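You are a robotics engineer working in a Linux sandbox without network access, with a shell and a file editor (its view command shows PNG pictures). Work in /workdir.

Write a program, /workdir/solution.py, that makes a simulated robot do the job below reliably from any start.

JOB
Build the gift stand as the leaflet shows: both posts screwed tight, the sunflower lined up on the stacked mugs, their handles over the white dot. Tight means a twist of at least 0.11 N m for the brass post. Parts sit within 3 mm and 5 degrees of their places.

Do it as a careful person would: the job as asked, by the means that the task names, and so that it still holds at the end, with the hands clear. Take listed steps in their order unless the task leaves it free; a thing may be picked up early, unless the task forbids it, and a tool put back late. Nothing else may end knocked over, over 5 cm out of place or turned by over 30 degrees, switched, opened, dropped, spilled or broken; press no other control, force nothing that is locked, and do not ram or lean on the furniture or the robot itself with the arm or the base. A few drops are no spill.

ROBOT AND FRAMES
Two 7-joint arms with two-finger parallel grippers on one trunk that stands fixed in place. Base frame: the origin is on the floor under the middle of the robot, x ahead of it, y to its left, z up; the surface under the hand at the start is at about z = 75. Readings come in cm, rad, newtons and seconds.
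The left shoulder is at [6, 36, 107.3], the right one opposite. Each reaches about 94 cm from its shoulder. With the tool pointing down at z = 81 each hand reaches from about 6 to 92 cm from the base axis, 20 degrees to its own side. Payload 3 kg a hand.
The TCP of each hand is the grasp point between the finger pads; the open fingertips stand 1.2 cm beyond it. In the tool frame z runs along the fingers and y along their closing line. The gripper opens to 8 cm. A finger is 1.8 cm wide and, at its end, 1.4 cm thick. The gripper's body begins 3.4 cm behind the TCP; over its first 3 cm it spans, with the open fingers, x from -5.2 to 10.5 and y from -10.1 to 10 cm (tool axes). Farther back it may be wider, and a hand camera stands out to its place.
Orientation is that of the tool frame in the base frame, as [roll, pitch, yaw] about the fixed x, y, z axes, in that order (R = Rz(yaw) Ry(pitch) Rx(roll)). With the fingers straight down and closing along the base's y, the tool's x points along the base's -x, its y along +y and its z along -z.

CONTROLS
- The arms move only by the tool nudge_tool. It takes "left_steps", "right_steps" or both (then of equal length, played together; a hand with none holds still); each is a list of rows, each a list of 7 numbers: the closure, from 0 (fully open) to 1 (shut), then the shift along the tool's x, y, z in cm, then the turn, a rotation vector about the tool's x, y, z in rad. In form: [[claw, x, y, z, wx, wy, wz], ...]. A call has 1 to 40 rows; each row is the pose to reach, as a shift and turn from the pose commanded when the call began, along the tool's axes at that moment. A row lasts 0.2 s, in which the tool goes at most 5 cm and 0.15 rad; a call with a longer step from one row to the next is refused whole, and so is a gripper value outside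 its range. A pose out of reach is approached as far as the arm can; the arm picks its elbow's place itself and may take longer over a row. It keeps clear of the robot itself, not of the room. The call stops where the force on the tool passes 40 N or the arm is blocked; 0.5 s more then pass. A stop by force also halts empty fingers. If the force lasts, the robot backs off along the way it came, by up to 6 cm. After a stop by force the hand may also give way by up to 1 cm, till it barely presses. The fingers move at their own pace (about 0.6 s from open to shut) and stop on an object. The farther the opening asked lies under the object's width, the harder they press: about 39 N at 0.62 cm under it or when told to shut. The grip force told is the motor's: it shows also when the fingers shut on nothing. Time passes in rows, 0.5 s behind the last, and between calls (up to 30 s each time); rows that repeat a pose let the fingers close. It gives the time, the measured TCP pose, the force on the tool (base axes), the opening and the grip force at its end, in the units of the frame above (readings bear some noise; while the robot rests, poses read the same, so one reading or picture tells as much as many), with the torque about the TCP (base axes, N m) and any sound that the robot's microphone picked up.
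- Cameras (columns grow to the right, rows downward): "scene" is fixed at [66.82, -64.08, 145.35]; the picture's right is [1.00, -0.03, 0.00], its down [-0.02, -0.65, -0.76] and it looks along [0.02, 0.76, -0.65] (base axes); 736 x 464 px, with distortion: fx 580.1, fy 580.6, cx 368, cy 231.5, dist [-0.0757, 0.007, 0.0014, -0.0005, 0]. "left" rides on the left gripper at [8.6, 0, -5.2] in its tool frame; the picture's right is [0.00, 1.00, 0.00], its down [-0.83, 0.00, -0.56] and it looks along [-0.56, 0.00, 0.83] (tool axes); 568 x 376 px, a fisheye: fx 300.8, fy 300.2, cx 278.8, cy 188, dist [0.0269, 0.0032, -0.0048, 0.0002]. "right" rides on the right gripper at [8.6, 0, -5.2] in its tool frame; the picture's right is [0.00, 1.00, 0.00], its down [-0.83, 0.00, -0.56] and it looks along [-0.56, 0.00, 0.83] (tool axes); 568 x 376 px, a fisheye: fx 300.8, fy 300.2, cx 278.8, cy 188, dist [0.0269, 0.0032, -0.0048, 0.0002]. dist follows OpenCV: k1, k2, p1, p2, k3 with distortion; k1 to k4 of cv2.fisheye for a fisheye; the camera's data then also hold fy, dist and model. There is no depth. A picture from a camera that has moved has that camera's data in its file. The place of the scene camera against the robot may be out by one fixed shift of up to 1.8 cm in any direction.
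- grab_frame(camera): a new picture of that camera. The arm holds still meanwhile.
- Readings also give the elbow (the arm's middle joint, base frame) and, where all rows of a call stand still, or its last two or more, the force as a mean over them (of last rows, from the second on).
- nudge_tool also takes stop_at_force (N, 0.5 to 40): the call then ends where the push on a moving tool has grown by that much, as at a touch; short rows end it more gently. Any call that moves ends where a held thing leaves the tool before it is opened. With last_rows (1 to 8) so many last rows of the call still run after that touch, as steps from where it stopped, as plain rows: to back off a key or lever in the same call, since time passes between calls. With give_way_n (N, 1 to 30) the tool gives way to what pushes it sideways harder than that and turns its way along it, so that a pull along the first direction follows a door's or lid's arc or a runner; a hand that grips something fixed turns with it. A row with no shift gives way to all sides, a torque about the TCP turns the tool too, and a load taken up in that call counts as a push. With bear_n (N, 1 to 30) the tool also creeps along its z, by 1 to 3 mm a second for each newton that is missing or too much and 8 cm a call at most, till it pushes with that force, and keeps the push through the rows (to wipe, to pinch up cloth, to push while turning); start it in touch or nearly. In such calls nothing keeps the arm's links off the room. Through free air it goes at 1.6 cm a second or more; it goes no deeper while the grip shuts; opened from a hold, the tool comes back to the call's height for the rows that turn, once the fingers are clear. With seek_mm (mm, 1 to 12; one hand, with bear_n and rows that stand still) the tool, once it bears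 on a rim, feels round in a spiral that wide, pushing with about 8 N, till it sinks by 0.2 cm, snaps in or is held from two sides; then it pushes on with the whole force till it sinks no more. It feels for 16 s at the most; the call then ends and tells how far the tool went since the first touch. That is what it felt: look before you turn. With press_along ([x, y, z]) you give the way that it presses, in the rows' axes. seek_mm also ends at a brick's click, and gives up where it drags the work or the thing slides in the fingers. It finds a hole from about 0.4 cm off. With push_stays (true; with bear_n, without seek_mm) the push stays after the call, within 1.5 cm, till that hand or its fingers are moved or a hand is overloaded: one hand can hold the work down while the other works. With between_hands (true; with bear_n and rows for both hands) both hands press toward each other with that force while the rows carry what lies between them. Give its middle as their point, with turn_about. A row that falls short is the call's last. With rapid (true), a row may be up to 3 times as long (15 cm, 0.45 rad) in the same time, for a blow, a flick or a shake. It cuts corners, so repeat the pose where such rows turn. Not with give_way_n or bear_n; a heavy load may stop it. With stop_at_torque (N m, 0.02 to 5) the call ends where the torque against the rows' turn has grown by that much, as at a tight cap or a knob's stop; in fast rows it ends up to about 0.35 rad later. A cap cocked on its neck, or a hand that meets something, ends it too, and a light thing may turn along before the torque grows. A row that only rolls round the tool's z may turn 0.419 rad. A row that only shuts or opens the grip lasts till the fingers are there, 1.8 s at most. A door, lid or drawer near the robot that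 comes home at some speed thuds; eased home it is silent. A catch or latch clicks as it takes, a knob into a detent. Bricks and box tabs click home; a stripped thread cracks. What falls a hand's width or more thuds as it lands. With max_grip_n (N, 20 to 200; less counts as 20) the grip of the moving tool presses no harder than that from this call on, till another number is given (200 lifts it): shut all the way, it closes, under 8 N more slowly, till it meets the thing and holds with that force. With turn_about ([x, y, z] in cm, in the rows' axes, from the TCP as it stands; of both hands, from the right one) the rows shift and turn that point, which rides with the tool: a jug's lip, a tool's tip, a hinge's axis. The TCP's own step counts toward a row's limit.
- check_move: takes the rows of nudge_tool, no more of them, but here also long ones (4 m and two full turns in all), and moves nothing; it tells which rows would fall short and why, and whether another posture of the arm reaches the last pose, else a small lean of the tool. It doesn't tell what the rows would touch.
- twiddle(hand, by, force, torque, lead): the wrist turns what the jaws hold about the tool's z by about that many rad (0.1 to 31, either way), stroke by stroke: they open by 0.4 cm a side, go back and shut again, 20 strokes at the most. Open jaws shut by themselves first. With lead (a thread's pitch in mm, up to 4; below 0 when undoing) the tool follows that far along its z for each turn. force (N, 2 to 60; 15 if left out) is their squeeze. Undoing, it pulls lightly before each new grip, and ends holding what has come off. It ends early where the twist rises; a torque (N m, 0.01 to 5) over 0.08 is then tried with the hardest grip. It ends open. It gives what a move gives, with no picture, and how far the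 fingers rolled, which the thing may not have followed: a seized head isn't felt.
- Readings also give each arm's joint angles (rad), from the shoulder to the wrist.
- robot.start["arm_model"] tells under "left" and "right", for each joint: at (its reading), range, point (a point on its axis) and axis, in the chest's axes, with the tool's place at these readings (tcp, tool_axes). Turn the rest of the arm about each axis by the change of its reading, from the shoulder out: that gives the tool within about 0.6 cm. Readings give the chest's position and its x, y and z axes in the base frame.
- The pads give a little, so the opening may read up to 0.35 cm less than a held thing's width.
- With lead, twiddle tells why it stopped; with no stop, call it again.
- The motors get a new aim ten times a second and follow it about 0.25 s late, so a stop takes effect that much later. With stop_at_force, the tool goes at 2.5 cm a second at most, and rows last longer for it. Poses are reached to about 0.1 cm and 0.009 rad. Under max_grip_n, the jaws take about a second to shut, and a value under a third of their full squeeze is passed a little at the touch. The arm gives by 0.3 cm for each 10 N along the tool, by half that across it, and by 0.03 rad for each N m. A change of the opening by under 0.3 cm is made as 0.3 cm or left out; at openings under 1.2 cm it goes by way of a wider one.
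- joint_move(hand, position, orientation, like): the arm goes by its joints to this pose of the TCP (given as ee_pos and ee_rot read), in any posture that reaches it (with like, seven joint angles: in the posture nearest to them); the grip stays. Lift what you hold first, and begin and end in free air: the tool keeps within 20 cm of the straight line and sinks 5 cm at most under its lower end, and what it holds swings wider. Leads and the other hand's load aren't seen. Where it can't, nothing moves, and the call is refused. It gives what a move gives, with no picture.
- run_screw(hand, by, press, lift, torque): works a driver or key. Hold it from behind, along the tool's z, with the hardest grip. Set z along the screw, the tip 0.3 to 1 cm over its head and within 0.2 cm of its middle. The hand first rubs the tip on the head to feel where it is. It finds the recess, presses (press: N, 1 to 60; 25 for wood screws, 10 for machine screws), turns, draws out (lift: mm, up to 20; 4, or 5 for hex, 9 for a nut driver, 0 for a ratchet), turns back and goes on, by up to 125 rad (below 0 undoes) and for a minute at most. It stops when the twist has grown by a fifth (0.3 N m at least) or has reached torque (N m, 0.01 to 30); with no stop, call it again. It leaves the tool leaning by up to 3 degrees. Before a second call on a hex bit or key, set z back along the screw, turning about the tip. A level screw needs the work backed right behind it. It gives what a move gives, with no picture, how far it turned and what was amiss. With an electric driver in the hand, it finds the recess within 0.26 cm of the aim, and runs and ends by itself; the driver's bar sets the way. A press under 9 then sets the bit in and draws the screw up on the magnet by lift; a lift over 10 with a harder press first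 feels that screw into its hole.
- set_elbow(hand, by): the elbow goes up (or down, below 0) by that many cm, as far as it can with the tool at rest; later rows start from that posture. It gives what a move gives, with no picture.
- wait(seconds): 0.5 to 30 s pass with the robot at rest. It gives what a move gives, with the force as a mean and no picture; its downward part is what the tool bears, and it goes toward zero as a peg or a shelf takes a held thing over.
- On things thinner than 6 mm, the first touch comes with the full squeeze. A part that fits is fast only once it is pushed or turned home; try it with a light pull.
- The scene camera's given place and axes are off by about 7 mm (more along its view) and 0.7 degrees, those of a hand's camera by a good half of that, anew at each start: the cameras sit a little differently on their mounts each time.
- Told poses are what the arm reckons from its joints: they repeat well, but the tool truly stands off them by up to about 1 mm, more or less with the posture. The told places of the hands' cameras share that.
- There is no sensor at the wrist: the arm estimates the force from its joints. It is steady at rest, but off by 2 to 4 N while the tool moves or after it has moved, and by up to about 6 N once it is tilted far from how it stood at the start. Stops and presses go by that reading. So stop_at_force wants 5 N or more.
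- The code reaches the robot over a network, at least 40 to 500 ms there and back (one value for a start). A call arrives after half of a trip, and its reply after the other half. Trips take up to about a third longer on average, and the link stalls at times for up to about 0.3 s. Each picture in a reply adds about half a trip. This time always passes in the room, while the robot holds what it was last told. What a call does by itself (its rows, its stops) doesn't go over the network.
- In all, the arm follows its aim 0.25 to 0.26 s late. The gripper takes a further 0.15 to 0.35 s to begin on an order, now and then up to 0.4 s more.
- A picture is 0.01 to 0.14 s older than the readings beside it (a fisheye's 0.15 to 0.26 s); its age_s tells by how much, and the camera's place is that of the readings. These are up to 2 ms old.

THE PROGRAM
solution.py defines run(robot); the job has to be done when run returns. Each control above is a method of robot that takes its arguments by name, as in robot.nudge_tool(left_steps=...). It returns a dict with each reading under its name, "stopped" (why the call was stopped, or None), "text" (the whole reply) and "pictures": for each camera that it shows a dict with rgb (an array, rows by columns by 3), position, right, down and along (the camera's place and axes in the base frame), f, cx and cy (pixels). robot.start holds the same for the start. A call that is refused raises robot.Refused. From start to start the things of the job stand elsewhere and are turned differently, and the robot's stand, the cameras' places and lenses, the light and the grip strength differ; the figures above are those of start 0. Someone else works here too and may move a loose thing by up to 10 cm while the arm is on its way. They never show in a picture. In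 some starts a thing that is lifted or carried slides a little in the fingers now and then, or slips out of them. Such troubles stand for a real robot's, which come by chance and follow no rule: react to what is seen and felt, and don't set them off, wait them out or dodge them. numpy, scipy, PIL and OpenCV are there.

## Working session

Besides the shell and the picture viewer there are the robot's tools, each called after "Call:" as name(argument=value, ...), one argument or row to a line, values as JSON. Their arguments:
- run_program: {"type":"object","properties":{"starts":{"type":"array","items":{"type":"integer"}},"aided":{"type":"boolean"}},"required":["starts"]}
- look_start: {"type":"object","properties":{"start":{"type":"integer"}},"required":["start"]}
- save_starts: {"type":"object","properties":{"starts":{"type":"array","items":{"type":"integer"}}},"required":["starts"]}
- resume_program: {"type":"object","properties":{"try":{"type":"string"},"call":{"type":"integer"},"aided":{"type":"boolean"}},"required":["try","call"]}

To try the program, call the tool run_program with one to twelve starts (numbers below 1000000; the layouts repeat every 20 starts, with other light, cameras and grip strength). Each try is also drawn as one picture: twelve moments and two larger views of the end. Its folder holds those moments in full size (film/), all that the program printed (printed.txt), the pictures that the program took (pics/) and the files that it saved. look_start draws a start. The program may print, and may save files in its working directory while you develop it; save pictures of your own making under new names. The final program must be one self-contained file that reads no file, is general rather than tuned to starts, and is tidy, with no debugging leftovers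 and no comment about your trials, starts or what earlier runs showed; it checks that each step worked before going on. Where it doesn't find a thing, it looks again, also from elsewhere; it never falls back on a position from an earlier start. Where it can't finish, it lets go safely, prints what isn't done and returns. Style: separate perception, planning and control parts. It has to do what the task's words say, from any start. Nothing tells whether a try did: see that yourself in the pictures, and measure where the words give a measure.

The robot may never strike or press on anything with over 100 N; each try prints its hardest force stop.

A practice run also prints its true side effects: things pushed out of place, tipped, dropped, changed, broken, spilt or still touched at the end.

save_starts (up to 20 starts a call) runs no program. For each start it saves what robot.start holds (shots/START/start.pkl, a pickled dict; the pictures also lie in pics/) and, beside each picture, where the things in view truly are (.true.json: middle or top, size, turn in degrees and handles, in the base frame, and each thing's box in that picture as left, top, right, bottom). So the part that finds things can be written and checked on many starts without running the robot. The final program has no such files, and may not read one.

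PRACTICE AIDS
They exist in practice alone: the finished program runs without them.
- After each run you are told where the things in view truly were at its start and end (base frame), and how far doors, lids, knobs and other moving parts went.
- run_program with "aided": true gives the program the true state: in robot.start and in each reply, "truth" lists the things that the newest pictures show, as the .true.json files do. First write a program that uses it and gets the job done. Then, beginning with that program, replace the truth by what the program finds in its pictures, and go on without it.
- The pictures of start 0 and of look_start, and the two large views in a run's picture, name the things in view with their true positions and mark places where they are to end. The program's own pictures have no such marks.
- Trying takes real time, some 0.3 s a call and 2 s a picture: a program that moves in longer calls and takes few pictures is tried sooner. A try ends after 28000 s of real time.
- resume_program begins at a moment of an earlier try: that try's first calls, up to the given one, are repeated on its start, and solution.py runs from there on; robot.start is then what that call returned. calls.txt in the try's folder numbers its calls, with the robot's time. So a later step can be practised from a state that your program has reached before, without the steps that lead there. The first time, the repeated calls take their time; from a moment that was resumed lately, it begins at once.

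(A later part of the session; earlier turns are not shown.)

```bash
cd /workdir; wc -l src/*.py; cat src/i_job.py
```

```text
   109 src/a_geometry.py
   223 src/b_shapes.py
    95 src/c_kit.py
    27 src/c_robot.py
   287 src/d_vision.py
   380 src/e_scene.py
   161 src/f_arm.py
   536 src/g_plan.py
   226 src/h_control.py
   499 src/i_job.py
  2543 total


# ======================================================================================
# The job
# ======================================================================================

PLACE_SLACK, TURN_SLACK, ROUGHLY = 0.3, 4.3 * DEG, 2.5
FAIR_SCORE, WORTHWHILE = 1.25, 0.3
PATIENCE, MOST_SEARCHES, MOST_SEATINGS, LEAST_BELIEF = 10, 4, 4, 0.4
DITHER = [(0, 0), (0, 0), (0, 1), (0, -1), (1, 0), (-1, 0), (1, 1), (-1, -1), (1, -1), (-1, 1), (0, 2), (0, -2)]


def is_off(part, place, slack=1):
    angle = tilt_of(part.frame) if part.shape is POST else gap(part.frame, place.frame)[1]
    return np.linalg.norm(part.centre - place.centre) > slack * PLACE_SLACK or angle > slack * TURN_SLACK


class Job:
    """things is what is known to be on the table; placed gives the place of each part that is on the stand."""

    def __init__(self, robot):
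        self.robot, self.mount = robot, Offset()
        self.hands = {arm: Hand(robot, arm) for arm in ARMS}
        self.things, self.placed, self.area = {}, {}, None
        self.tried, self.lost, self.loose_post, self.seatings = [], [], None, collections.Counter()

    @property
    def base(self):
        return self.things["base"]

    @property
    def table(self):
        """The table's height or, until that is known, a height that is well above the things on it."""
        return self.base.position[2] - BASE_HEIGHT if self.things else TABLE_GUESS[2] + 22

    def room(self, without=None, moved=(), more=()):
        """The room without one thing, with some parts as if they were moved, and with more things."""
        things = {**self.things, **{part.name: part for part in moved}}
        return Room(self.table, [*(things[name] for name in things if not without or name != without.name), *more])

    def partner(self, hand):
        return next(other for other in self.hands.values() if other is not hand)

    def go(self, hand, goal):
        """Brings a hand to a pose; if its posture is in the way or turns out twisted, by way of its parking."""
        room = self.room(hand.load, more=padded(self.partner(hand).parts()))
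        if not hand.travel(goal, room) or hand.twisted():
            aside = parking(hand.arm, hand.aim)
            if hand.travel(aside, room) or hand.twisted():
                hand.untwist(aside)
            if not hand.travel(goal, room):
                raise Mishap(f"the {hand.arm.side} arm has no clear way")

    def park(self, hand):
        goal = parking(hand.arm, hand.aim)
        if gap(hand.aim, goal)[0] > 1:
            self.go(hand, goal)

    def lead(self, hand, goal):
        """Brings a hand to a pose, once the other one is out of its way, unless that one holds something out."""
        if not self.partner(hand).load:
            self.park(self.partner(hand))
        self.go(hand, goal)

    def back_off(self, hand):
        room = self.room(more=padded(self.partner(hand).parts()))
        hand.slide(shifted(hand.aim, way_out(room, hand.arm, hand.aim, hand.width)), force=10.0)

    # Looking

    def look(self, hand=None):
        """A view from a hand's camera, once the hand rests, or from the fixed camera."""
        if hand:
            hand.rest()
        camera = hand.arm.side if hand else "scene"
        picture = self.robot.grab_frame(camera=camera)["pictures"][camera]
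        arms = [part for other in self.hands.values() for part in other.parts()]
        return View(picture, hand and hand.frame, (hand or self).mount, arms, self.things)

    def inspect(self, hands, carrier):
        """Views from some hands, None being the fixed camera; a carrier is refitted to them."""
        views = [self.look(hand) for hand in hands]
        if carrier and track_carrier(views, carrier) < 0.25:
            raise Mishap(f"the {carrier.name} does not show")
        return views

    def watch(self, hand, access):
        """Brings the other hand to where it sees a hand's load and its place from the side; gives it if it could."""
        watcher, load = self.partner(hand), hand.load
        tool = access.frame @ inverse(load.local)
        room = self.room(more=[*hand.parts(), *hand.parts(tool), *hand.parts(shifted(tool, access.retreat))])
        blockers = [*hand.parts(), *(thing for thing in self.things.values() if thing is not load)]
        points = surface_of([load, load.at(access.frame)])[::5]
        for goal in itertools.islice(vantages(watcher.arm, room, blockers, points, tool[:3, 1]), 4):
            with contextlib.suppress(Mishap):
                self.go(watcher, goal)
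                watcher.grip(FULL_OPENING)
                return watcher

    def overview(self, centre):
        """Views from those lookouts around a centre that the hands get to, and lastly from the fixed camera."""
        views = []
        for arm, hand in self.hands.items():
            for eye, *turn in SURVEYS[arm.side]:
                with contextlib.suppress(Mishap):
                    self.lead(hand, lookout(arm, centre + eye, *turn))
                    hand.grip(FULL_OPENING)
                    views.append(self.look(hand))
            self.park(hand)
        return [*views, self.look()]

    def survey(self):
        """Finds the base, looks over the table around it from both hands, and finds the kit in those views."""
        views = [self.look(hand) for hand in (*self.hands.values(), None)]
        for _ in range(3):
            *views, fixed = self.overview(find_base(views).position)
            if len(views) >= 6 and (base := calibrate(views)):
                break
            views.append(fixed)
        else:
            raise Mishap("the base was not found")
        self.things["base"] = base
        find_kit(views, self.things)
        calibrate_fixed(fixed)
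        self.area = self.room().area()

    def search(self, attempt):
        """Looks for what is missing or has been disturbed, from other places and more widely with each attempt."""
        views = self.overview(self.base.position + 4 * Z + 4 * heading(2.4 * (attempt + 1)))
        for name in (*RACKS, "base"):
            if name in self.things:
                track_carrier(views, self.things[name])
        known = [part for name, part in self.things.items()
                 if name in PARTS and not (part.shape is POST and name in self.placed)]
        for part in [*self.lost, *(part for part in known if belief(views, part) < LEAST_BELIEF)]:
            if not find_part(views, part, min(18 + 8 * attempt, 34)):
                break
            self.things[part.name] = part
            if part.name in self.placed and is_off(part, self.place_of(part), ROUGHLY):
                del self.placed[part.name]
        self.lost = [part for part in self.lost if part.name not in self.things]
        if not self.lost:
            find_kit(views, self.things)
        if missing := [name for name in PARTS if name not in self.things]:
            raise Mishap(f"the {missing[0]} was not found")

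    # Handling one part

    def locate_held(self, hand, watcher=None, carrier=None):
        """Refits a hand's load, and a carrier, to views from that hand and from a watcher or the fixed camera."""
        views = self.inspect([hand, watcher], carrier)
        if track_held(views, hand.load) < 0.3:
            raise Mishap(f"the {hand.load.name} does not show in the fingers")
        if hand.grasp.low and hand.load.shape is SPOON:
            find_bowl(views, hand.load)

    def locate(self, hand, part):
        """Refits a part that a hand is about to grasp; a post on its stud goes by the stand alone."""
        if part is self.partner(hand).load:
            self.locate_held(part.carrier, hand)
            return
        views = self.inspect([hand], part.carrier)
        if part is not self.loose_post:
            if (track_seated(views, part, part.frame) if part.carrier else track_resting(views, part)) < LEAST_BELIEF:
                raise Mishap(f"the {part.name} is not where it was", lost=part)

    def approach(self, part, access):
        """Brings the open fingers around a part; gives the hand."""
        hand, planned = self.hands[access.arm], access.frame
        self.tried.append((access.arm, access.grasp))
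        hand.grip(access.grasp.opening)
        self.lead(hand, shifted(access.tool, access.retreat))
        part.frame = planned
        self.locate(hand, part)
        distance, angle = gap(part.frame, planned)
        if distance > 1.0 or angle > 0.2:
            self.tried.clear()
            raise Mishap(f"the {part.name} lies otherwise than planned")
        access.site.part.frame = part.frame @ inverse(access.held)
        hand.slide(shifted(access.tool, access.retreat), 1.0)
        hand.slide(access.tool, force=8.0)
        if gap(hand.frame, access.tool)[0] > 0.4:
            hand.slide(shifted(access.tool, access.retreat))
            raise Mishap(f"the fingers met something on their way to the {part.name}")
        if access.grasp.low and not hand.stopped:
            hand.feel_down()
        return hand

    def seize(self, part, access):
        """Grips a part; if the other hand held it, that one lets go. Gives the hand."""
        hand, grasp = self.approach(part, access), access.grasp
        hand.grip(0.0)
        if abs(hand.width - grasp.width + 0.1) > 0.35:
            hand.release(grasp.opening, access.retreat)
            raise Mishap(f"the fingers did not get hold of the {part.name}", lost=None if part.carrier else part)
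        if part is (giver := self.partner(hand)).load:
            giver.release(giver.grasp.release, -STAND_OFF * giver.aim[:3, 2])
        hand.take(part, grasp)
        return hand

    def replan(self, hand, access):
        """An access that suits the way in which the part really lies in the fingers."""
        held = replace(access.grasp, tool=inverse(hand.load.local))
        distance, angle = gap(held.tool, access.grasp.tool)
        if distance > 0.4 or angle > 0.06:
            access = access.site.access_as_held(hand.arm, held)
        if not access:
            raise Mishap(f"the {hand.load.name} has slid too far in the fingers")
        return access

    def insert(self, hand, access):
        """Lowers the held part into its seat, watched from two sides; gives the watcher and the access as used."""
        part, seat, hover, watcher = hand.load, access.site.seat, access.site.lift * Z, None

        def tool(shift):
            return shifted(access.frame, shift) @ inverse(part.local)

        def astray():
            distance, angle = gap(hand.aim, tool(hover))
            return distance > 0.7 or angle > 0.06

        for offset in DITHER:
            if astray():
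                self.lead(hand, tool(hover))
                watcher = self.watch(hand, access)
            self.locate_held(hand, watcher, access.site.part.carrier)
            access = self.replan(hand, access)
            if not astray():
                if hand.lower(tool([*np.multiply(offset, seat.play), 0]), seat):
                    return watcher, access
                hand.slide(tool(hover), 0.4, 2 * TOUCH_FORCE)
        raise Mishap(f"the {part.name} does not go into its seat")

    def put(self, hand, access):
        """Seats the held part, lets go of it, and sees how it sits."""
        part, site = hand.load, access.site
        watcher, access = self.insert(hand, access)
        if site.seat.sway:
            lean = (access.frame @ inverse(access.alike))[:3, 2] - site.part.frame[:3, 2]
            hand.slide(shifted(hand.aim, site.seat.sway * unit(lean)))
        hand.release(access.grasp.release, access.retreat)
        part.frame = part.frame @ inverse(access.alike)
        part.ride(site.part.carrier)
        views = self.inspect([hand, watcher], part.carrier)
        if track_seated(views, part, shifted(site.part.frame, site.seat.rest * Z)) < LEAST_BELIEF:
            raise Mishap(f"the {part.name} did not stay where it was put", lost=part)

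    def put_back(self, hand, access):
        """Puts the held part where it was taken from or, failing that, sets it down there by feel."""
        part = hand.load
        try:
            track_held([self.look(hand), self.look()], part)
            self.put(hand, self.replan(hand, access))
        except Mishap:
            if not hand.load:
                raise
            self.lead(hand, shifted(access.tool, (access.site.lift + SLIDE_ROOM) * Z))
            hand.set_down(self.table)
            raise Mishap(f"the {part.name} had to be set down", lost=part) from None

    def set_down(self, hand):
        """Lays what a hand holds on free table."""
        with contextlib.suppress(Mishap):
            self.lead(hand, over_free_table(self.room(hand.load), self.area, hand.arm, hand.aim, hand.load))
        if hand.load:
            hand.set_down(self.table)

    def carry(self, part, way):
        """Takes a part and puts it. If that fails, puts it back."""
        hand = self.seize(part, way.pick)
        try:
            hand.lift(way.pick.site.lift)
            self.put(hand, way.put)
        except Mishap:
            if hand.load:
                self.put_back(hand, way.pick)
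            raise
        self.tried.clear()

    def rescue(self, part):
        """Picks up a part that has fallen over, if it can be passed on from there; tells whether it could."""
        pick = rescue_of(self.source(part), self.base.position, self.homes(part))
        if pick:
            self.seize(part, pick).lift(pick.site.lift)
            self.tried.clear()
        return pick is not None

    def deliver(self, hand):
        """Seats what a hand is left holding; if its grasp will not do for that, by way of the other hand."""
        self.locate_held(hand)
        part, targets = hand.load, self.homes(hand.load)
        held = replace(hand.grasp, tool=inverse(part.local))
        puts = [put for target in targets if not held.low and (put := target.access_as_held(hand.arm, held))]
        if not puts:
            passes = meetings(self.room(part), self.base.position, hand.arm, part, held, targets)
            if not (passes := list(itertools.islice(passes, 1 + 2 * len(self.tried)))):
                self.set_down(hand)
                raise Mishap(f"the {part.name} had to be set down", lost=part)
            tool, way = passes[-1]
            self.tried.append((hand.arm, held))
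            self.lead(hand, tool)
            hand, puts = self.seize(part, way.pick), [way.put]
        self.put(hand, max(puts, key=lambda put: put.score))
        self.tried.clear()

    def screw(self, post):
        """Runs a post down its thread, and strokes on until the fingers slip on it with more twist than is asked."""
        arc = stroke_of(Site(self.room(post), post, grasps=SCREW_GRASPS, doubted=self.tried, lift=0.1))
        if not arc:
            raise Mishap(f"no arm can turn the {post.name}")
        hand = self.approach(post, arc[0])
        path = [turned(hand.aim, -Z * STROKE_STEP * index, apply(post.frame, POST_HOLD))
                for index in range(2 * len(arc) - 1)]
        while len(path) > 5 and not hand.reaches(path):
            path = path[:-2]
        try:
            tight = hand.tighten(path, arc[0].grasp)
        finally:
            hand.release(arc[0].grasp.opening, min(arc, key=lambda way: gap(way.tool, hand.frame)[1]).retreat)
        if not tight:
            raise Mishap(f"the {post.name} did not get tight")
        post.local, self.loose_post = self.placed[post.name], None
        self.tried.clear()
        self.inspect([hand], self.base)

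    def draw_out(self, part):
        """Drags a part that no grasp gets at to where one does; tells whether there was a way to."""
        drag = drag_of(self.room(part), part, self.area)
        if drag:
            hand = self.hands[drag.arm]
            hand.grip(0.0)
            self.lead(hand, shifted(drag.tool, STAND_OFF * Z))
            hand.drag(drag)
            part.frame = shifted(part.frame, drag.shift)
            if track_resting([self.look(hand), self.look()], part) < LEAST_BELIEF:
                raise Mishap(f"the {part.name} did not follow the fingers", lost=part)
        return drag is not None

    # The leaflet's steps

    def place_of(self, part):
        return Thing(part.name, part.shape, self.placed[part.name], self.things[step_of(part.name).carrier])

    def places(self, step):
        """A step's places that are not yet done, each as a part in it."""
        like, taken = self.things[step.names[0]], [self.placed[name] for name in step.names if name in self.placed]
        return [Thing(like.name, like.shape, place, self.things[step.carrier])
                for place in step.places if not any(place is other for other in taken)]

    def source(self, part, moved=()):
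        return source_of(self.room(part, moved), part, self.tried)

    def target(self, part, place, moved=()):
        return Site(self.room(part, moved), place, HANDLING[part.shape].seat, HANDLING[part.shape].leeway)

    def homes(self, part):
        """The sites that a stray part may go to: a free place on the stand if it is due there, or else its rack."""
        due = part.name in step_of(self.undone()[0]).names
        return [Site(self.room(part), seat, leeway=[(pose(), -0.5)]) if seat.carrier.name in RACKS
                else self.target(part, seat)
                for seat in free_seats(self.things, part) if due or seat.carrier.name in RACKS]

    def moves(self, parts, places, moved=()):
        """For each of the places, the best move of each of some like parts to it."""
        sources = {part: self.source(part, moved) for part in parts}
        targets = [self.target(parts[0], place, moved) for place in places]
        return [[Move(part, source, target, next(transfers(source, target), None)) for part, source in sources.items()]
                for target in targets]

    def next_move(self, parts, places):
        """The best move to the hardest place or, of the last two, the first of the best pair of moves."""
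        def pair_score(move):
            last = self.moves([part for part in parts if part is not move.part],
                              [place for place in places if place.local is not move.target.part.local],
                              [move.part.at(move.target.part.frame)])[0][0]
            return joint_score(move.score, last.score), move.score

        table = self.moves(parts, places)
        if len(parts) == 2:
            return max(itertools.chain(*table), key=lambda move: (move.way is not None, *pair_score(move)))
        bests = [max(row, key=lambda move: move.score) for row in table]
        return min(bests, key=lambda move: (move.way is None, move.score))

    def stray_move(self, part, parts, places):
        """The best move of a part that is in no rack, to a place that no other one of some parts is in."""
        places = [place for place in places
                  if all(np.linalg.norm(place.centre - other.centre) > 1.5 for other in parts if other is not part)]
        return max(itertools.chain(*self.moves([part], places)), key=lambda move: move.score)

    def stage(self, part, source, target, score):
        """Moves a part to a spot from where it goes to the target with a clearly better score, if there is one."""
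        way = stopover(source, target, self.area)
        if way and way.score > score + WORTHWHILE:
            self.carry(part, way)
            return True

    def make_way(self, step):
        """Moves to a stopover each later part that would be hard to get at once a step's parts are on the stand."""
        coming = [self.things[name].at(place.frame) for name, place in zip(step.names, self.places(step))]
        for later in STEPS[STEPS.index(step) + 1:]:
            part = self.things[later.names[0]]
            if part.shape in (MUG, BAR) and (score := self.source(part, coming).best()) < FAIR_SCORE:
                if (source := self.source(part)).best() > score + WORTHWHILE:
                    self.stage(part, source, self.target(part, self.places(later)[0], coming), score)

    def advance(self, move):
        """Brings a part to its place or, where it is hard to get there, nearer to that."""
        part = move.part
        if move.score < FAIR_SCORE and part.shape in (MUG, BAR):
            if self.stage(part, move.source, move.target, move.score):
                return
        if move.way:
            self.carry(part, move.way)
            self.seatings[part.name] += 1
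        elif not self.draw_out(part):
            self.seatings[part.name] += 2
            final = self.seatings[part.name] > MOST_SEATINGS + 1
            raise Mishap(f"no grasp brings the {part.name} to its place", lost=part, final=final)

    def accept(self, part, place):
        """Notes a part as placed if it sits in a place, and tells so. After some seatings, roughly will do."""
        seated = place.at(shifted(place.frame, HANDLING[part.shape].seat.rest * Z))
        if is_off(part, seated, 1 if self.seatings[part.name] < MOST_SEATINGS else ROUGHLY):
            return False
        if is_off(part, seated):
            print(f"The {part.name} may sit a little off its place.")
        self.placed[part.name] = place.local
        part.ride(place.carrier)
        if part.shape is POST:
            self.loose_post, part.frame = part, seated.frame
        return True

    def work_on(self, step):
        """Takes a step further by one part. Those that have left their racks come first, if they can be got at."""
        parts, places = [self.things[name] for name in step.names if name not in self.placed], self.places(step)
        if any(self.accept(part, place) for part in parts for place in places):
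            return
        if any(self.rescue(part) for part in parts if has_fallen(part)):
            return
        if len(parts) == len(step.names):
            self.make_way(step)
        parts = [part for part in parts if not has_fallen(part)] or parts
        strays = [part for part in parts if not (part.carrier and part.carrier.name in RACKS)]
        self.advance(self.stray_move(strays[0], parts, places) if strays else self.next_move(parts, places))

    def undone(self):
        return [name for name in PARTS if name not in self.placed or self.things.get(name, 0) is self.loose_post]

    def note_loss(self, part):
        """Takes a part off the known things, and the hand that had it away from there."""
        self.lost.append(self.things.pop(part.name))
        self.back_off(min(self.hands.values(), key=lambda hand: np.linalg.norm(hand.frame[:3, 3] - part.centre)))

    def build(self):
        """Works on the first step that is not done, again and again, till all are done or one is given up."""
        rounds, mishaps, searches = collections.Counter(), collections.Counter(), 0
        while undone := self.undone():
            step = step_of(undone[0])
            rounds[step] += 1
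            if rounds[step] > 4 * PATIENCE:
                raise Mishap(f"the {undone[0]} gets no nearer to its place")
            laden = next((hand for hand in self.hands.values() if hand.load), None)
            searches = 0 if all(name in self.things for name in PARTS) else searches + 1
            try:
                if laden:
                    self.deliver(laden)
                elif searches:
                    self.search(searches - 1)
                elif self.loose_post:
                    self.screw(self.loose_post)
                else:
                    self.work_on(step)
            except Mishap as mishap:
                print(f"Setback: {mishap}.")
                mishaps[step] += 1
                if mishap.lost:
                    self.note_loss(mishap.lost)
                if mishap.final or mishaps[step] > PATIENCE or searches >= MOST_SEARCHES:
                    raise

    def finish(self):
        """Sets down what is still held, and takes the hands away."""
        for hand in self.hands.values():
            if hand.load:
                self.set_down(hand)
                self.back_off(hand)
        for hand in self.hands.values():
            self.park(hand)


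def run(robot):
    job = Job(robot)
    for stages in ((job.survey, job.build), (job.finish,)):
        try:
            for stage in stages:
                stage()
        except (Mishap, robot.Refused) as trouble:
            print(f"Stopped: {trouble}.")
    print(f"Not done: {', '.join(job.undone())}." if job.undone() else "The gift stand is built.")
```

View /workdir/runs/038_start151/film.png

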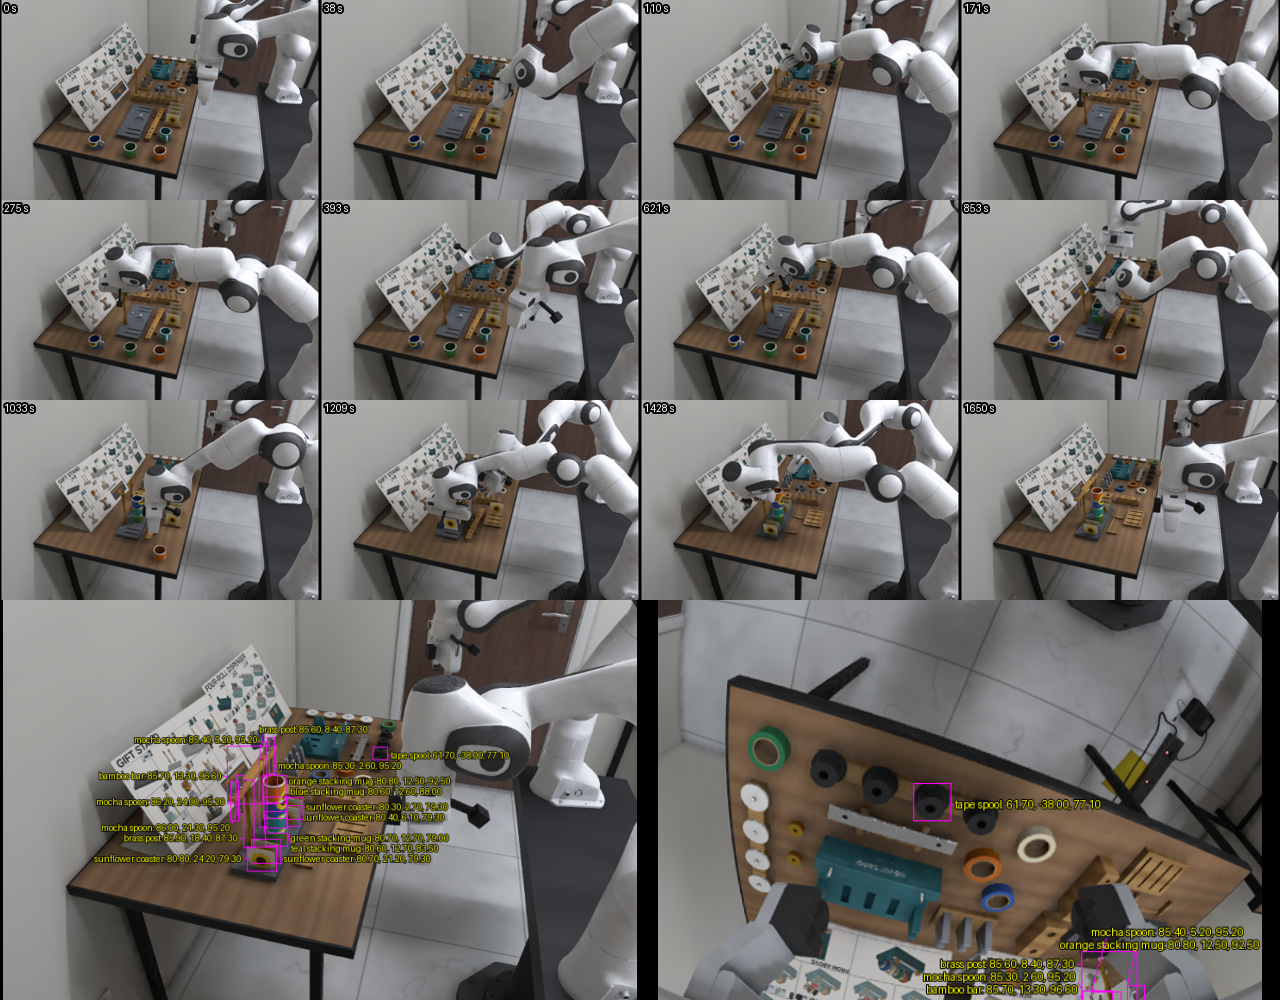

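```bash
cd /workdir; cat src/c_kit.py src/d_vision.py
```

```text
# ======================================================================================
# The kit: the shapes of its parts, each standing on z = 0 of its own frame
# ======================================================================================

STUDS = [(3.6, 5.0), (3.6, -5.0)]
RECESS = (-1.4, 0.0)
SLOTS = [(-1.6, y) for y in (7.6, -7.6, 10.6, -10.6)]
BASE_HEIGHT, RECESS_DEPTH, SLOT_DEPTH, MUG_PITCH = 2.0, 0.5, 1.2, 4.5
BASE = Shape(
    [block(11.6, 26, -BASE_HEIGHT, 0), *(rod(0.55, 0, 1.2, stud) for stud in STUDS)],
    rectangle((0, 0, 0), 5.8 * X, 13 * Y, 0.8),
    circle((-1.4, -4.3, 0.04), 1.2, 24, contrast=LIGHTER),
    *(rectangle((*slot, 0), 3.56 * X, 0.3 * Y, contrast=-LIGHTER) for slot in SLOTS))

POST = Shape(
    [rod(1.55, 0, 3), rod(0.92, 3, 16.3), rod(2.1, 16.3, 19.1), rod(0.66, 19.1, 20.6)],
    flanks(1.55, 0, 2.9, 0.2, contrast=-MORE_BLUE),
    flanks(0.92, 3.3, 15.9, 0.6, contrast=-MORE_BLUE),
    flanks(2.1, 16.5, 19.1, 0.25, contrast=-MORE_BLUE),
    flanks(0.66, 19.1, 20.2, 0.25, contrast=-MORE_BLUE),
    circle((0, 0, 0), 1.55, 16, contrast=-MORE_BLUE),
    circle((0, 0, 19.1), 2.1, 20))

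HANDLE = Shape(
    [rod(5.5, 0, 5), block(1.8, 0.6, 1.1, 4.5, (3.6, 0))],
    tube(oval((2.75, 0, 2.83), 1.52 * X, 1.4 * Z, 14, 1.25, radius=0.3)))
MUG = Shape(
    HANDLE.solids,
    tube(circle((0, 0, 5), 5.09, 36, radius=0.22, contrast=LIGHTER)),
    HANDLE.outline,
    flanks(5.5, 0.6, 4.5),
    *(line((2.66, y, 0.6), (2.66, y, 4.5), unit([-0.2, y, 0]), face=unit([2.66, y, 0])) for y in (0.72, -0.72)))

COASTER = Shape(
    [block(7, 0.5, 0, 7)],
    *(oval(3.5 * Z + 0.25 * face, 1.25 * X, 1.25 * Z, 24, contrast=-LIGHTER, face=face) for face in (Y, -Y)),
    *(line(3.5 * Z + out - run + depth * face, 3.5 * Z + out + run + depth * face, outward, **look)
      for face in (Y, -Y) for out, run in sides_of(3.5 * X, 3.5 * Z) for depth, outward, look in (
          (0.15, face, dict(contrast=-MORE_BLUE, face=unit(out))), (0.25, unit(out), dict(face=-unit(out))))))

SPOON = Shape(
    [rod(0.57, 0, 7.2), rod(1.3, 7.2, 7.5), block(1.7, 0.3, 7.5, 9.6), block(1.1, 0.2, 9.6, 10.4)],
    contour([0.28 * Z] * 6, [heading(n * np.pi / 6) for n in range(6)], -Z, radius=0.28),
    flanks(0.57, 0.3, 7.1),
    *(circle(height * Z, 1.3, 16) for height in (7.2, 7.52)),
    oval((0, 0, 8.9), 1.5 * Z, 0.86 * X, 24, 2.6, radius=0.1))

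PIN_HOLES, SPOON_HOLES = (5.0, -5.0), (8.0, -8.0, 10.7, -10.7)
BAR = Shape(
    [block(2.4, 24.4, 0, 1.2)],
    box_edges(block(2.4, 24.4, 0, 1.2), contrast=LIGHTER),
    *(circle((0, y, 1.2), 0.75, 12, contrast=-LIGHTER) for y in PIN_HOLES + SPOON_HOLES))


def boxes(*solids):
    return Shape(solids, *(box_edges(solid) for solid in solids))


BAR_REST = boxes(block(5, 1, 0, 1.2, (0, 6)), block(5, 1, 0, 1.2, (0, -6)), block(1, 11, 0, 0.4, (2, 0)))
POST_RACK = boxes(block(11.6, 5, 0, 4))
SPOON_RACK = boxes(block(13, 3, 0, 4.5))
COASTER_RACK = boxes(block(9, 13.2, 0, 1.6))
LEAFLET = Shape([block(0.4, 42, 0, 29.7, (0.2, 0))], rectangle(14.85 * Z, 21 * Y, 14.85 * Z, 1.5, contrast=LIGHTER))
LEAFLET_LEAN = 25 * DEG

# Each rack with the name and the shape of what it holds, and the places of those parts in it.
RACKS = {
    "post rack": (POST_RACK, "post", POST, [(x, 0, 0.4) for x in (-3.4, 3.4)]),
    "spoon rack": (SPOON_RACK, "spoon", SPOON, [(x, 0, 0.4) for x in (-4.95, -1.65, 1.65, 4.95)]),
    "coaster rack": (COASTER_RACK, "coaster", COASTER, [(0, y, 0.4) for y in (-4.95, -1.65, 1.65, 4.95)])}
MUG_HUES = {"green mug": 122, "teal mug": 178, "blue mug": 217, "orange mug": 23}


@dataclass(eq=False)
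class Step:
    """Parts that are alike, and their places in the frame of what carries them."""
    names: list
    places: list
    carrier: str = "base"


STEPS = [
    Step(["post 1", "post 2"], [pose((*stud, 0)) for stud in STUDS]),
    *(Step([name], [upright((*RECESS, level * MUG_PITCH - RECESS_DEPTH), -np.pi / 2)])
      for level, name in enumerate(MUG_HUES)),
    Step([f"coaster {n}" for n in (1, 2, 3, 4)], [pose((*slot, -SLOT_DEPTH)) for slot in SLOTS]),
    Step(["bar"], [pose((3.6, 0, 19.05))]),
    Step([f"spoon {n}" for n in (1, 2, 3, 4)], [pose((0, y, -6.0)) for y in SPOON_HOLES], "bar")]
PARTS = [name for step in STEPS for name in step.names]


def step_of(name):
    return next(step for step in STEPS if name in step.names)


# ======================================================================================
# Perception: cameras, and fitting outlines to the edges in their pictures
# ======================================================================================

@dataclass(eq=False)
class Offset:
    """A small correction to a camera's told pose, in the camera's own axes."""
    frame: np.ndarray = field(default_factory=pose)


class View:
    """A picture, with the camera that took it and the things that may hide others in it.

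    A hand's camera is placed by the pose of its tool, which is steadier than the place told with the picture.
    """

    def __init__(self, picture, tool, mount, arms, things):
        self.picture, self.tool = picture, tool
        self.lens = [picture[key] for key in ("model", "f", "fy", "cx", "cy", "dist")]
        axes = Rotation.from_matrix(np.transpose([picture["right"], picture["down"], picture["along"]]))
        self.told = pose(picture["position"], axes.as_matrix()) if tool is None else tool @ CAMERA
        self.mount, self.offset, self.arms, self.things, self.grains = mount, Offset(), arms, things, {}
        self.image = cv2.GaussianBlur(np.asarray(picture["rgb"], np.float32) / 255, (0, 0), 0.6)

    @property
    def frame(self):
        return self.told @ self.mount.frame @ self.offset.frame

    @property
    def eye(self):
        return self.frame[:3, 3]

    def project(self, points):
        model, fx, fy, cx, cy, k = self.lens
        x, y, z = np.moveaxis(apply(inverse(self.frame), points), -1, 0)
        if model == "fisheye":
            radius = np.hypot(x, y) + 1e-9
            angle = np.minimum(np.arctan2(radius, z), 1.5)
            scale = angle * np.polyval([*k[3::-1], 1], angle ** 2) / radius
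            u, v = x * scale, y * scale
        else:
            x, y = (np.clip(side / np.maximum(z, 1e-3), -1.5, 1.5) for side in (x, y))
            square = x * x + y * y
            scale = np.polyval([k[4], k[1], k[0], 1], square)
            u = x * scale + 2 * k[2] * x * y + k[3] * (square + 2 * x * x)
            v = y * scale + 2 * k[3] * x * y + k[2] * (square + 2 * y * y)
        return np.stack([fx * u + cx, fy * v + cy], -1)

    def inside(self, pixels, margin=3):
        size = np.array(self.image.shape[1::-1])
        return np.all((pixels > margin) & (pixels < size - 1 - margin), axis=-1)

    def sees(self, points, name=None):
        seen = self.inside(self.project(points))
        for thing in (*self.arms, *self.things.values()):
            if thing.name != name and seen.any():
                seen &= ~thing.hides(self.eye, points)
        return seen

    def sample(self, pixels, image=None):
        return cv2.remap(self.image if image is None else image, pixels.astype(np.float32), None,
                         cv2.INTER_LINEAR, borderMode=cv2.BORDER_REPLICATE)


@dataclass
class Trace:
    """The visible contour points of a thing in a view. The normals are a pixel long, or longer at close range."""
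    points: np.ndarray
    pixels: np.ndarray
    normals: np.ndarray
    contrast: np.ndarray
    rows: np.ndarray


def trace(view, thing):
    rows = moved(thing.shape.outline, thing.frame)
    sight, tangents = unit(rows["centre"] - view.eye), rows["tangent"]
    across = np.cross(tangents, sight)
    facing = np.sum(unit(across) * rows["outward"], 1)
    sides = unit(across) * (np.where(facing < 0, -1, 1) * rows["flip"])[:, None]
    points = rows["centre"] + sides * rows["radius"][:, None]
    seen = (np.linalg.norm(across, axis=1) > 0.08) & view.sees(points + 0.08 * sides, thing.name)
    seen &= ~thing.hides(view.eye, points + 0.05 * sides)
    seen &= (np.abs(facing) > 0.15) | ~rows["outward"].any(1)
    seen &= (np.sum(rows["face"] * sight, 1) < -0.15) | ~rows["face"].any(1)
    points, tangents, sides = points[seen], tangents[seen], sides[seen]
    pixels = view.project(points)
    normals = unit(view.project(points + 0.01 * tangents) - pixels) @ [[0, 1], [-1, 0]]
    normals *= np.sign(np.sum(normals * (view.project(points + 0.01 * sides) - pixels), 1))[:, None]
    normals *= np.maximum(1, SHAPE_ERROR * view.lens[1] / np.linalg.norm(points - view.eye, axis=1))[:, None]
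    return Trace(points, pixels, normals, rows["contrast"][seen], np.flatnonzero(seen))


def strength(change, contrast):
    """How well a change of colour per pixel, from outside to inside, suits the contrast."""
    return np.where(contrast.any(-1), np.sum(change * contrast, -1), np.linalg.norm(change, axis=-1))


def nearest_edges(view, traced, reach):
    """For each contour point: how many normals outward its edge lies, and how clear that is (0 to 1)."""
    steps = np.arange(-reach - 1.0, reach + 1.01, 0.5)
    colours = view.sample(traced.pixels[:, None] + steps[:, None] * traced.normals[:, None])
    slope = strength(colours[:, :-2] - colours[:, 2:], traced.contrast[:, None])
    before, here, after = slope[:, :-2], slope[:, 1:-1], slope[:, 2:]
    peaks = (here >= before) & (here > after) & (here > FAINTEST_EDGE)
    best = np.argmax(peaks * here * np.exp(-(steps[2:-2] / reach) ** 2), axis=1)
    before, here, after, found = (a[np.arange(len(best)), best] for a in (before, here, after, peaks))
    shift = 0.25 * (after - before) / np.maximum(2 * here - before - after, 1e-6)
    return (steps[2:-2][best] + shift) * found, found * np.minimum(here / CLEAR_EDGE, 1)


FAINTEST_EDGE, CLEAR_EDGE = 0.012, 0.04
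EDGE_NOISE, SHAPE_ERROR = 1.0, 0.055


def twist(values):
    return pose(values[:3], rot(values[3:]))


def leverage(pull, points, frame):
    """How the points' image distances change as they move with a frame, in that frame's axes."""
    turn = frame[:3, :3]
    return np.hstack([pull @ turn, np.cross(points - frame[:3, 3], pull) @ turn])


def fit(pairs, freedoms, reaches=(4, 3, 2, 2, 2)):
    """Moves things and camera offsets until the outlines of the (view, thing) pairs meet their edges.

    freedoms gives, for each thing or offset that may move, the twists by which it is uncertain.
    """
    starts = {item: item.frame.copy() for item in freedoms}
    slots = {item: slice(6 * i, 6 * i + 6) for i, item in enumerate(freedoms)}
    values = np.zeros(6 * len(freedoms))
    for reach in reaches:
        normal, drift = np.eye(len(values)), -values
        for view, thing in pairs:
            traced = trace(view, thing)
            if not len(traced.points):
                continue
            misses, clarity = nearest_edges(view, traced, reach)
            shifts = view.project(traced.points[:, None] + 0.01 * np.eye(3)) - traced.pixels[:, None]
            pull = dot(shifts, traced.normals[:, None]) / (0.01 * dot(traced.normals, traced.normals))[:, None]
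            rows = np.zeros((len(pull), len(values)))
            for item in (*thing.bearers(), view.mount, view.offset):
                if item in slots:
                    sign, frame = (1, item.frame) if isinstance(item, Thing) else (-1, view.frame)
                    rows[:, slots[item]] = sign * leverage(pull, traced.points, frame) @ freedoms[item]
            weights = clarity / (1 + (misses / (0.15 * reach ** 1.7)) ** 2) / EDGE_NOISE ** 2
            normal += rows.T @ (rows * weights[:, None])
            drift += rows.T @ (weights * misses)
        values += np.linalg.solve(normal, drift)
        for item, start in starts.items():
            item.frame = start @ twist(freedoms[item] @ values[slots[item]])


def freedom(shifts, turns, about=None):
    """Uncertainties along and about the axes of a pose, which is given in the item's own frame."""
    about = pose() if about is None else about
    axes = about[:3, :3]
    return np.block([[axes * shifts, np.cross(about[:3, 3], axes.T).T * turns], [0 * axes, axes * turns]])


def on_level(frame, shift=0.5, turn=0.1, tilt=0.0):
    """The freedom of a thing that rests on a level surface."""
    return freedom((shift, shift, 0.01), (tilt, tilt, turn), pose(rotation=frame[:3, :3].T))


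def hits(views, thing, reach=2):
    """For each visible point of a thing's outline: how surely it lies on an edge."""
    found = [np.zeros(0)]
    for view in views:
        traced = trace(view, thing)
        if len(traced.points):
            misses, clarity = nearest_edges(view, traced, reach)
            found.append(clarity * (np.abs(misses) < 0.45 * reach))
    return np.concatenate(found)


def support(views, thing):
    """The share of a thing's visible outline that lies on an edge."""
    found = hits(views, thing)
    return found.sum() / max(len(found), 20)


def belief(views, *things):
    """Like the support, but about a half for things of which little can be seen."""
    found = np.concatenate([hits(views, thing) for thing in things])
    return (found.sum() + 10) / (len(found) + 20)


def evidence(views, thing):
    """How many more of a thing's visible outline points lie on an edge than would by chance."""
    return np.sum(hits(views, thing) - 0.4)


def refitted(views, thing, loose, reaches=(6, 4, 3, 2, 2, 2)):
    fit([(view, thing) for view in views], {thing: loose}, reaches)
    return thing


def contest(views, part, rivals):
    """Gives a part the first rival's pose, unless the views clearly favour another's; tells the belief in it."""
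    scores = [evidence(views, rival) for rival in rivals]
    scores[0] += 4 + 0.1 * abs(scores[0])
    part.frame = rivals[np.argmax(scores)].frame
    return belief(views, part)


def edge_directions(view):
    """Which way the edges run, as doubled angles, in the picture without the lens's distortion; and its extent."""
    across, down = (np.arange(-half, half + 1) / view.lens[1] for half in FLAT_HALF)
    pixels = np.float32([view.project(apply(view.frame, np.outer(across, X) + row * Y + Z)) for row in down])
    flat, inside = view.sample(pixels), view.inside(pixels)[..., None]
    gx, gy = (cv2.Sobel(flat, -1, *order, scale=1 / 8) for order in ((1, 0), (0, 1)))
    doubled = np.stack([dot(gy, gy) - dot(gx, gx), -2 * dot(gx, gy)], -1)
    doubled *= inside / (np.linalg.norm(doubled, axis=-1, keepdims=True) + (CLEAR_EDGE / 2) ** 2)
    return np.int8(127 * np.dstack([doubled, inside]))


def grain(view, blur):
    """A view's edge directions, spread by a blur, with 127 standing for 1."""
    if not view.grains:
        view.grains[0] = edge_directions(view)
    if blur not in view.grains:
        spread = cv2.GaussianBlur(np.float32(view.grains[0][..., :2]), (0, 0), blur) * ((1 + 0.3 * blur) / 127)
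        view.grains[blur] = np.dstack([np.int8(np.rint(127 * np.tanh(spread))), view.grains[0][..., 2]])
    return view.grains[blur]


FLAT_HALF, BATCH = (470, 300), 16000


def sight_terms(rows, back):
    """Affine maps from a shift in a camera's axes to each row's place, direction in the picture and facing."""
    rows = moved(rows, back)
    factors = np.zeros((6, len(rows), 3))
    factors[:3], factors[5] = np.eye(3)[:, None], rows["face"]
    factors[3:5] = rows["tangent"].T[:2, :, None] * Z - rows["tangent"][:, 2:] * np.eye(3)[:2, None]
    return np.ascontiguousarray(np.dstack([factors, dot(factors, rows["centre"])]).transpose(0, 2, 1), np.float32)


def agreement(views, shape, frames, shifts, step):
    """For each frame moved by each shift: how well the pictures' edges run along the shape's outline."""
    outline = shape.outline[::(len(shape.outline) // (40 if len(shifts) > 500 or step > 0.5 else 100)) | 1]
    rows = np.concatenate([moved(outline, frame) for frame in frames])
    side, mean = np.float32(rows["radius"] * rows["flip"]), np.ones(len(outline), np.float32) / len(outline) / 127
    scores, witnesses = np.zeros((2, len(shifts), len(frames)))
    size = 1 + BATCH // len(rows)
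    for view in views:
        focal, back = np.float32(view.lens[1]), inverse(view.frame)
        range_ = np.linalg.norm(frames[0][:3, 3] + shifts.mean(0) - view.eye)
        edges = grain(view, max(1, round(0.6 * step * float(focal) / range_)))
        moves, terms = np.float32(np.c_[shifts @ back[:3, :3].T, np.ones(len(shifts))]), sight_terms(rows, back)
        for batch in (slice(start, start + size) for start in range(0, len(shifts), size)):
            x, y, z, dx, dy, facing = moves[batch] @ terms
            square, scale = dx * dx + dy * dy + 1e-9, focal / np.maximum(z, 0.1)
            if side.any():
                aside = side / np.sqrt(square)
                x, y = x - aside * dy, y + aside * dx
            found = cv2.remap(edges, x * scale + FLAT_HALF[0], y * scale + FLAT_HALF[1], cv2.INTER_NEAREST)
            match = (found[..., 0] * (dx * dx - dy * dy) + found[..., 1] * (2 * dx * dy)) * (facing <= 0) / square
            for total, values in ((scores, match), (witnesses, np.float32(found[..., 2]))):
                total[batch] += (values.reshape(-1, len(mean)) @ mean).reshape(-1, len(frames))
    return (scores / np.sqrt(witnesses + 0.5)).T


def lattice(reach, step, a=X, b=Y):
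    """Shifts along two directions, as far as the reach (one number, or one for each direction)."""
    u, v = np.meshgrid(*(np.arange(-(far // step), far // step + 1) * step for far in np.broadcast_to(reach, 2)))
    return u.reshape(-1, 1) * a + v.reshape(-1, 1) * b


def spins(frame, span, step, axis=Z, centre=None):
    centre = frame[:3, 3] if centre is None else centre
    return [turned(frame, axis * angle, centre) for angle in np.arange(-(span // step), span // step + 1) * step]


def guesses(views, shape, frames, shifts, step):
    """Yields poses that lie apart, as (agreement, pose), the best agreeing first."""
    scores = agreement(views, shape, frames, shifts, step)
    best = scores.max(0)
    while best.max() > -np.inf:
        index = np.argmax(best)
        yield best[index], shifted(frames[np.argmax(scores[:, index])], shifts[index])
        best[np.linalg.norm(shifts - shifts[index], axis=1) < 1.6 * step] = -np.inf
```

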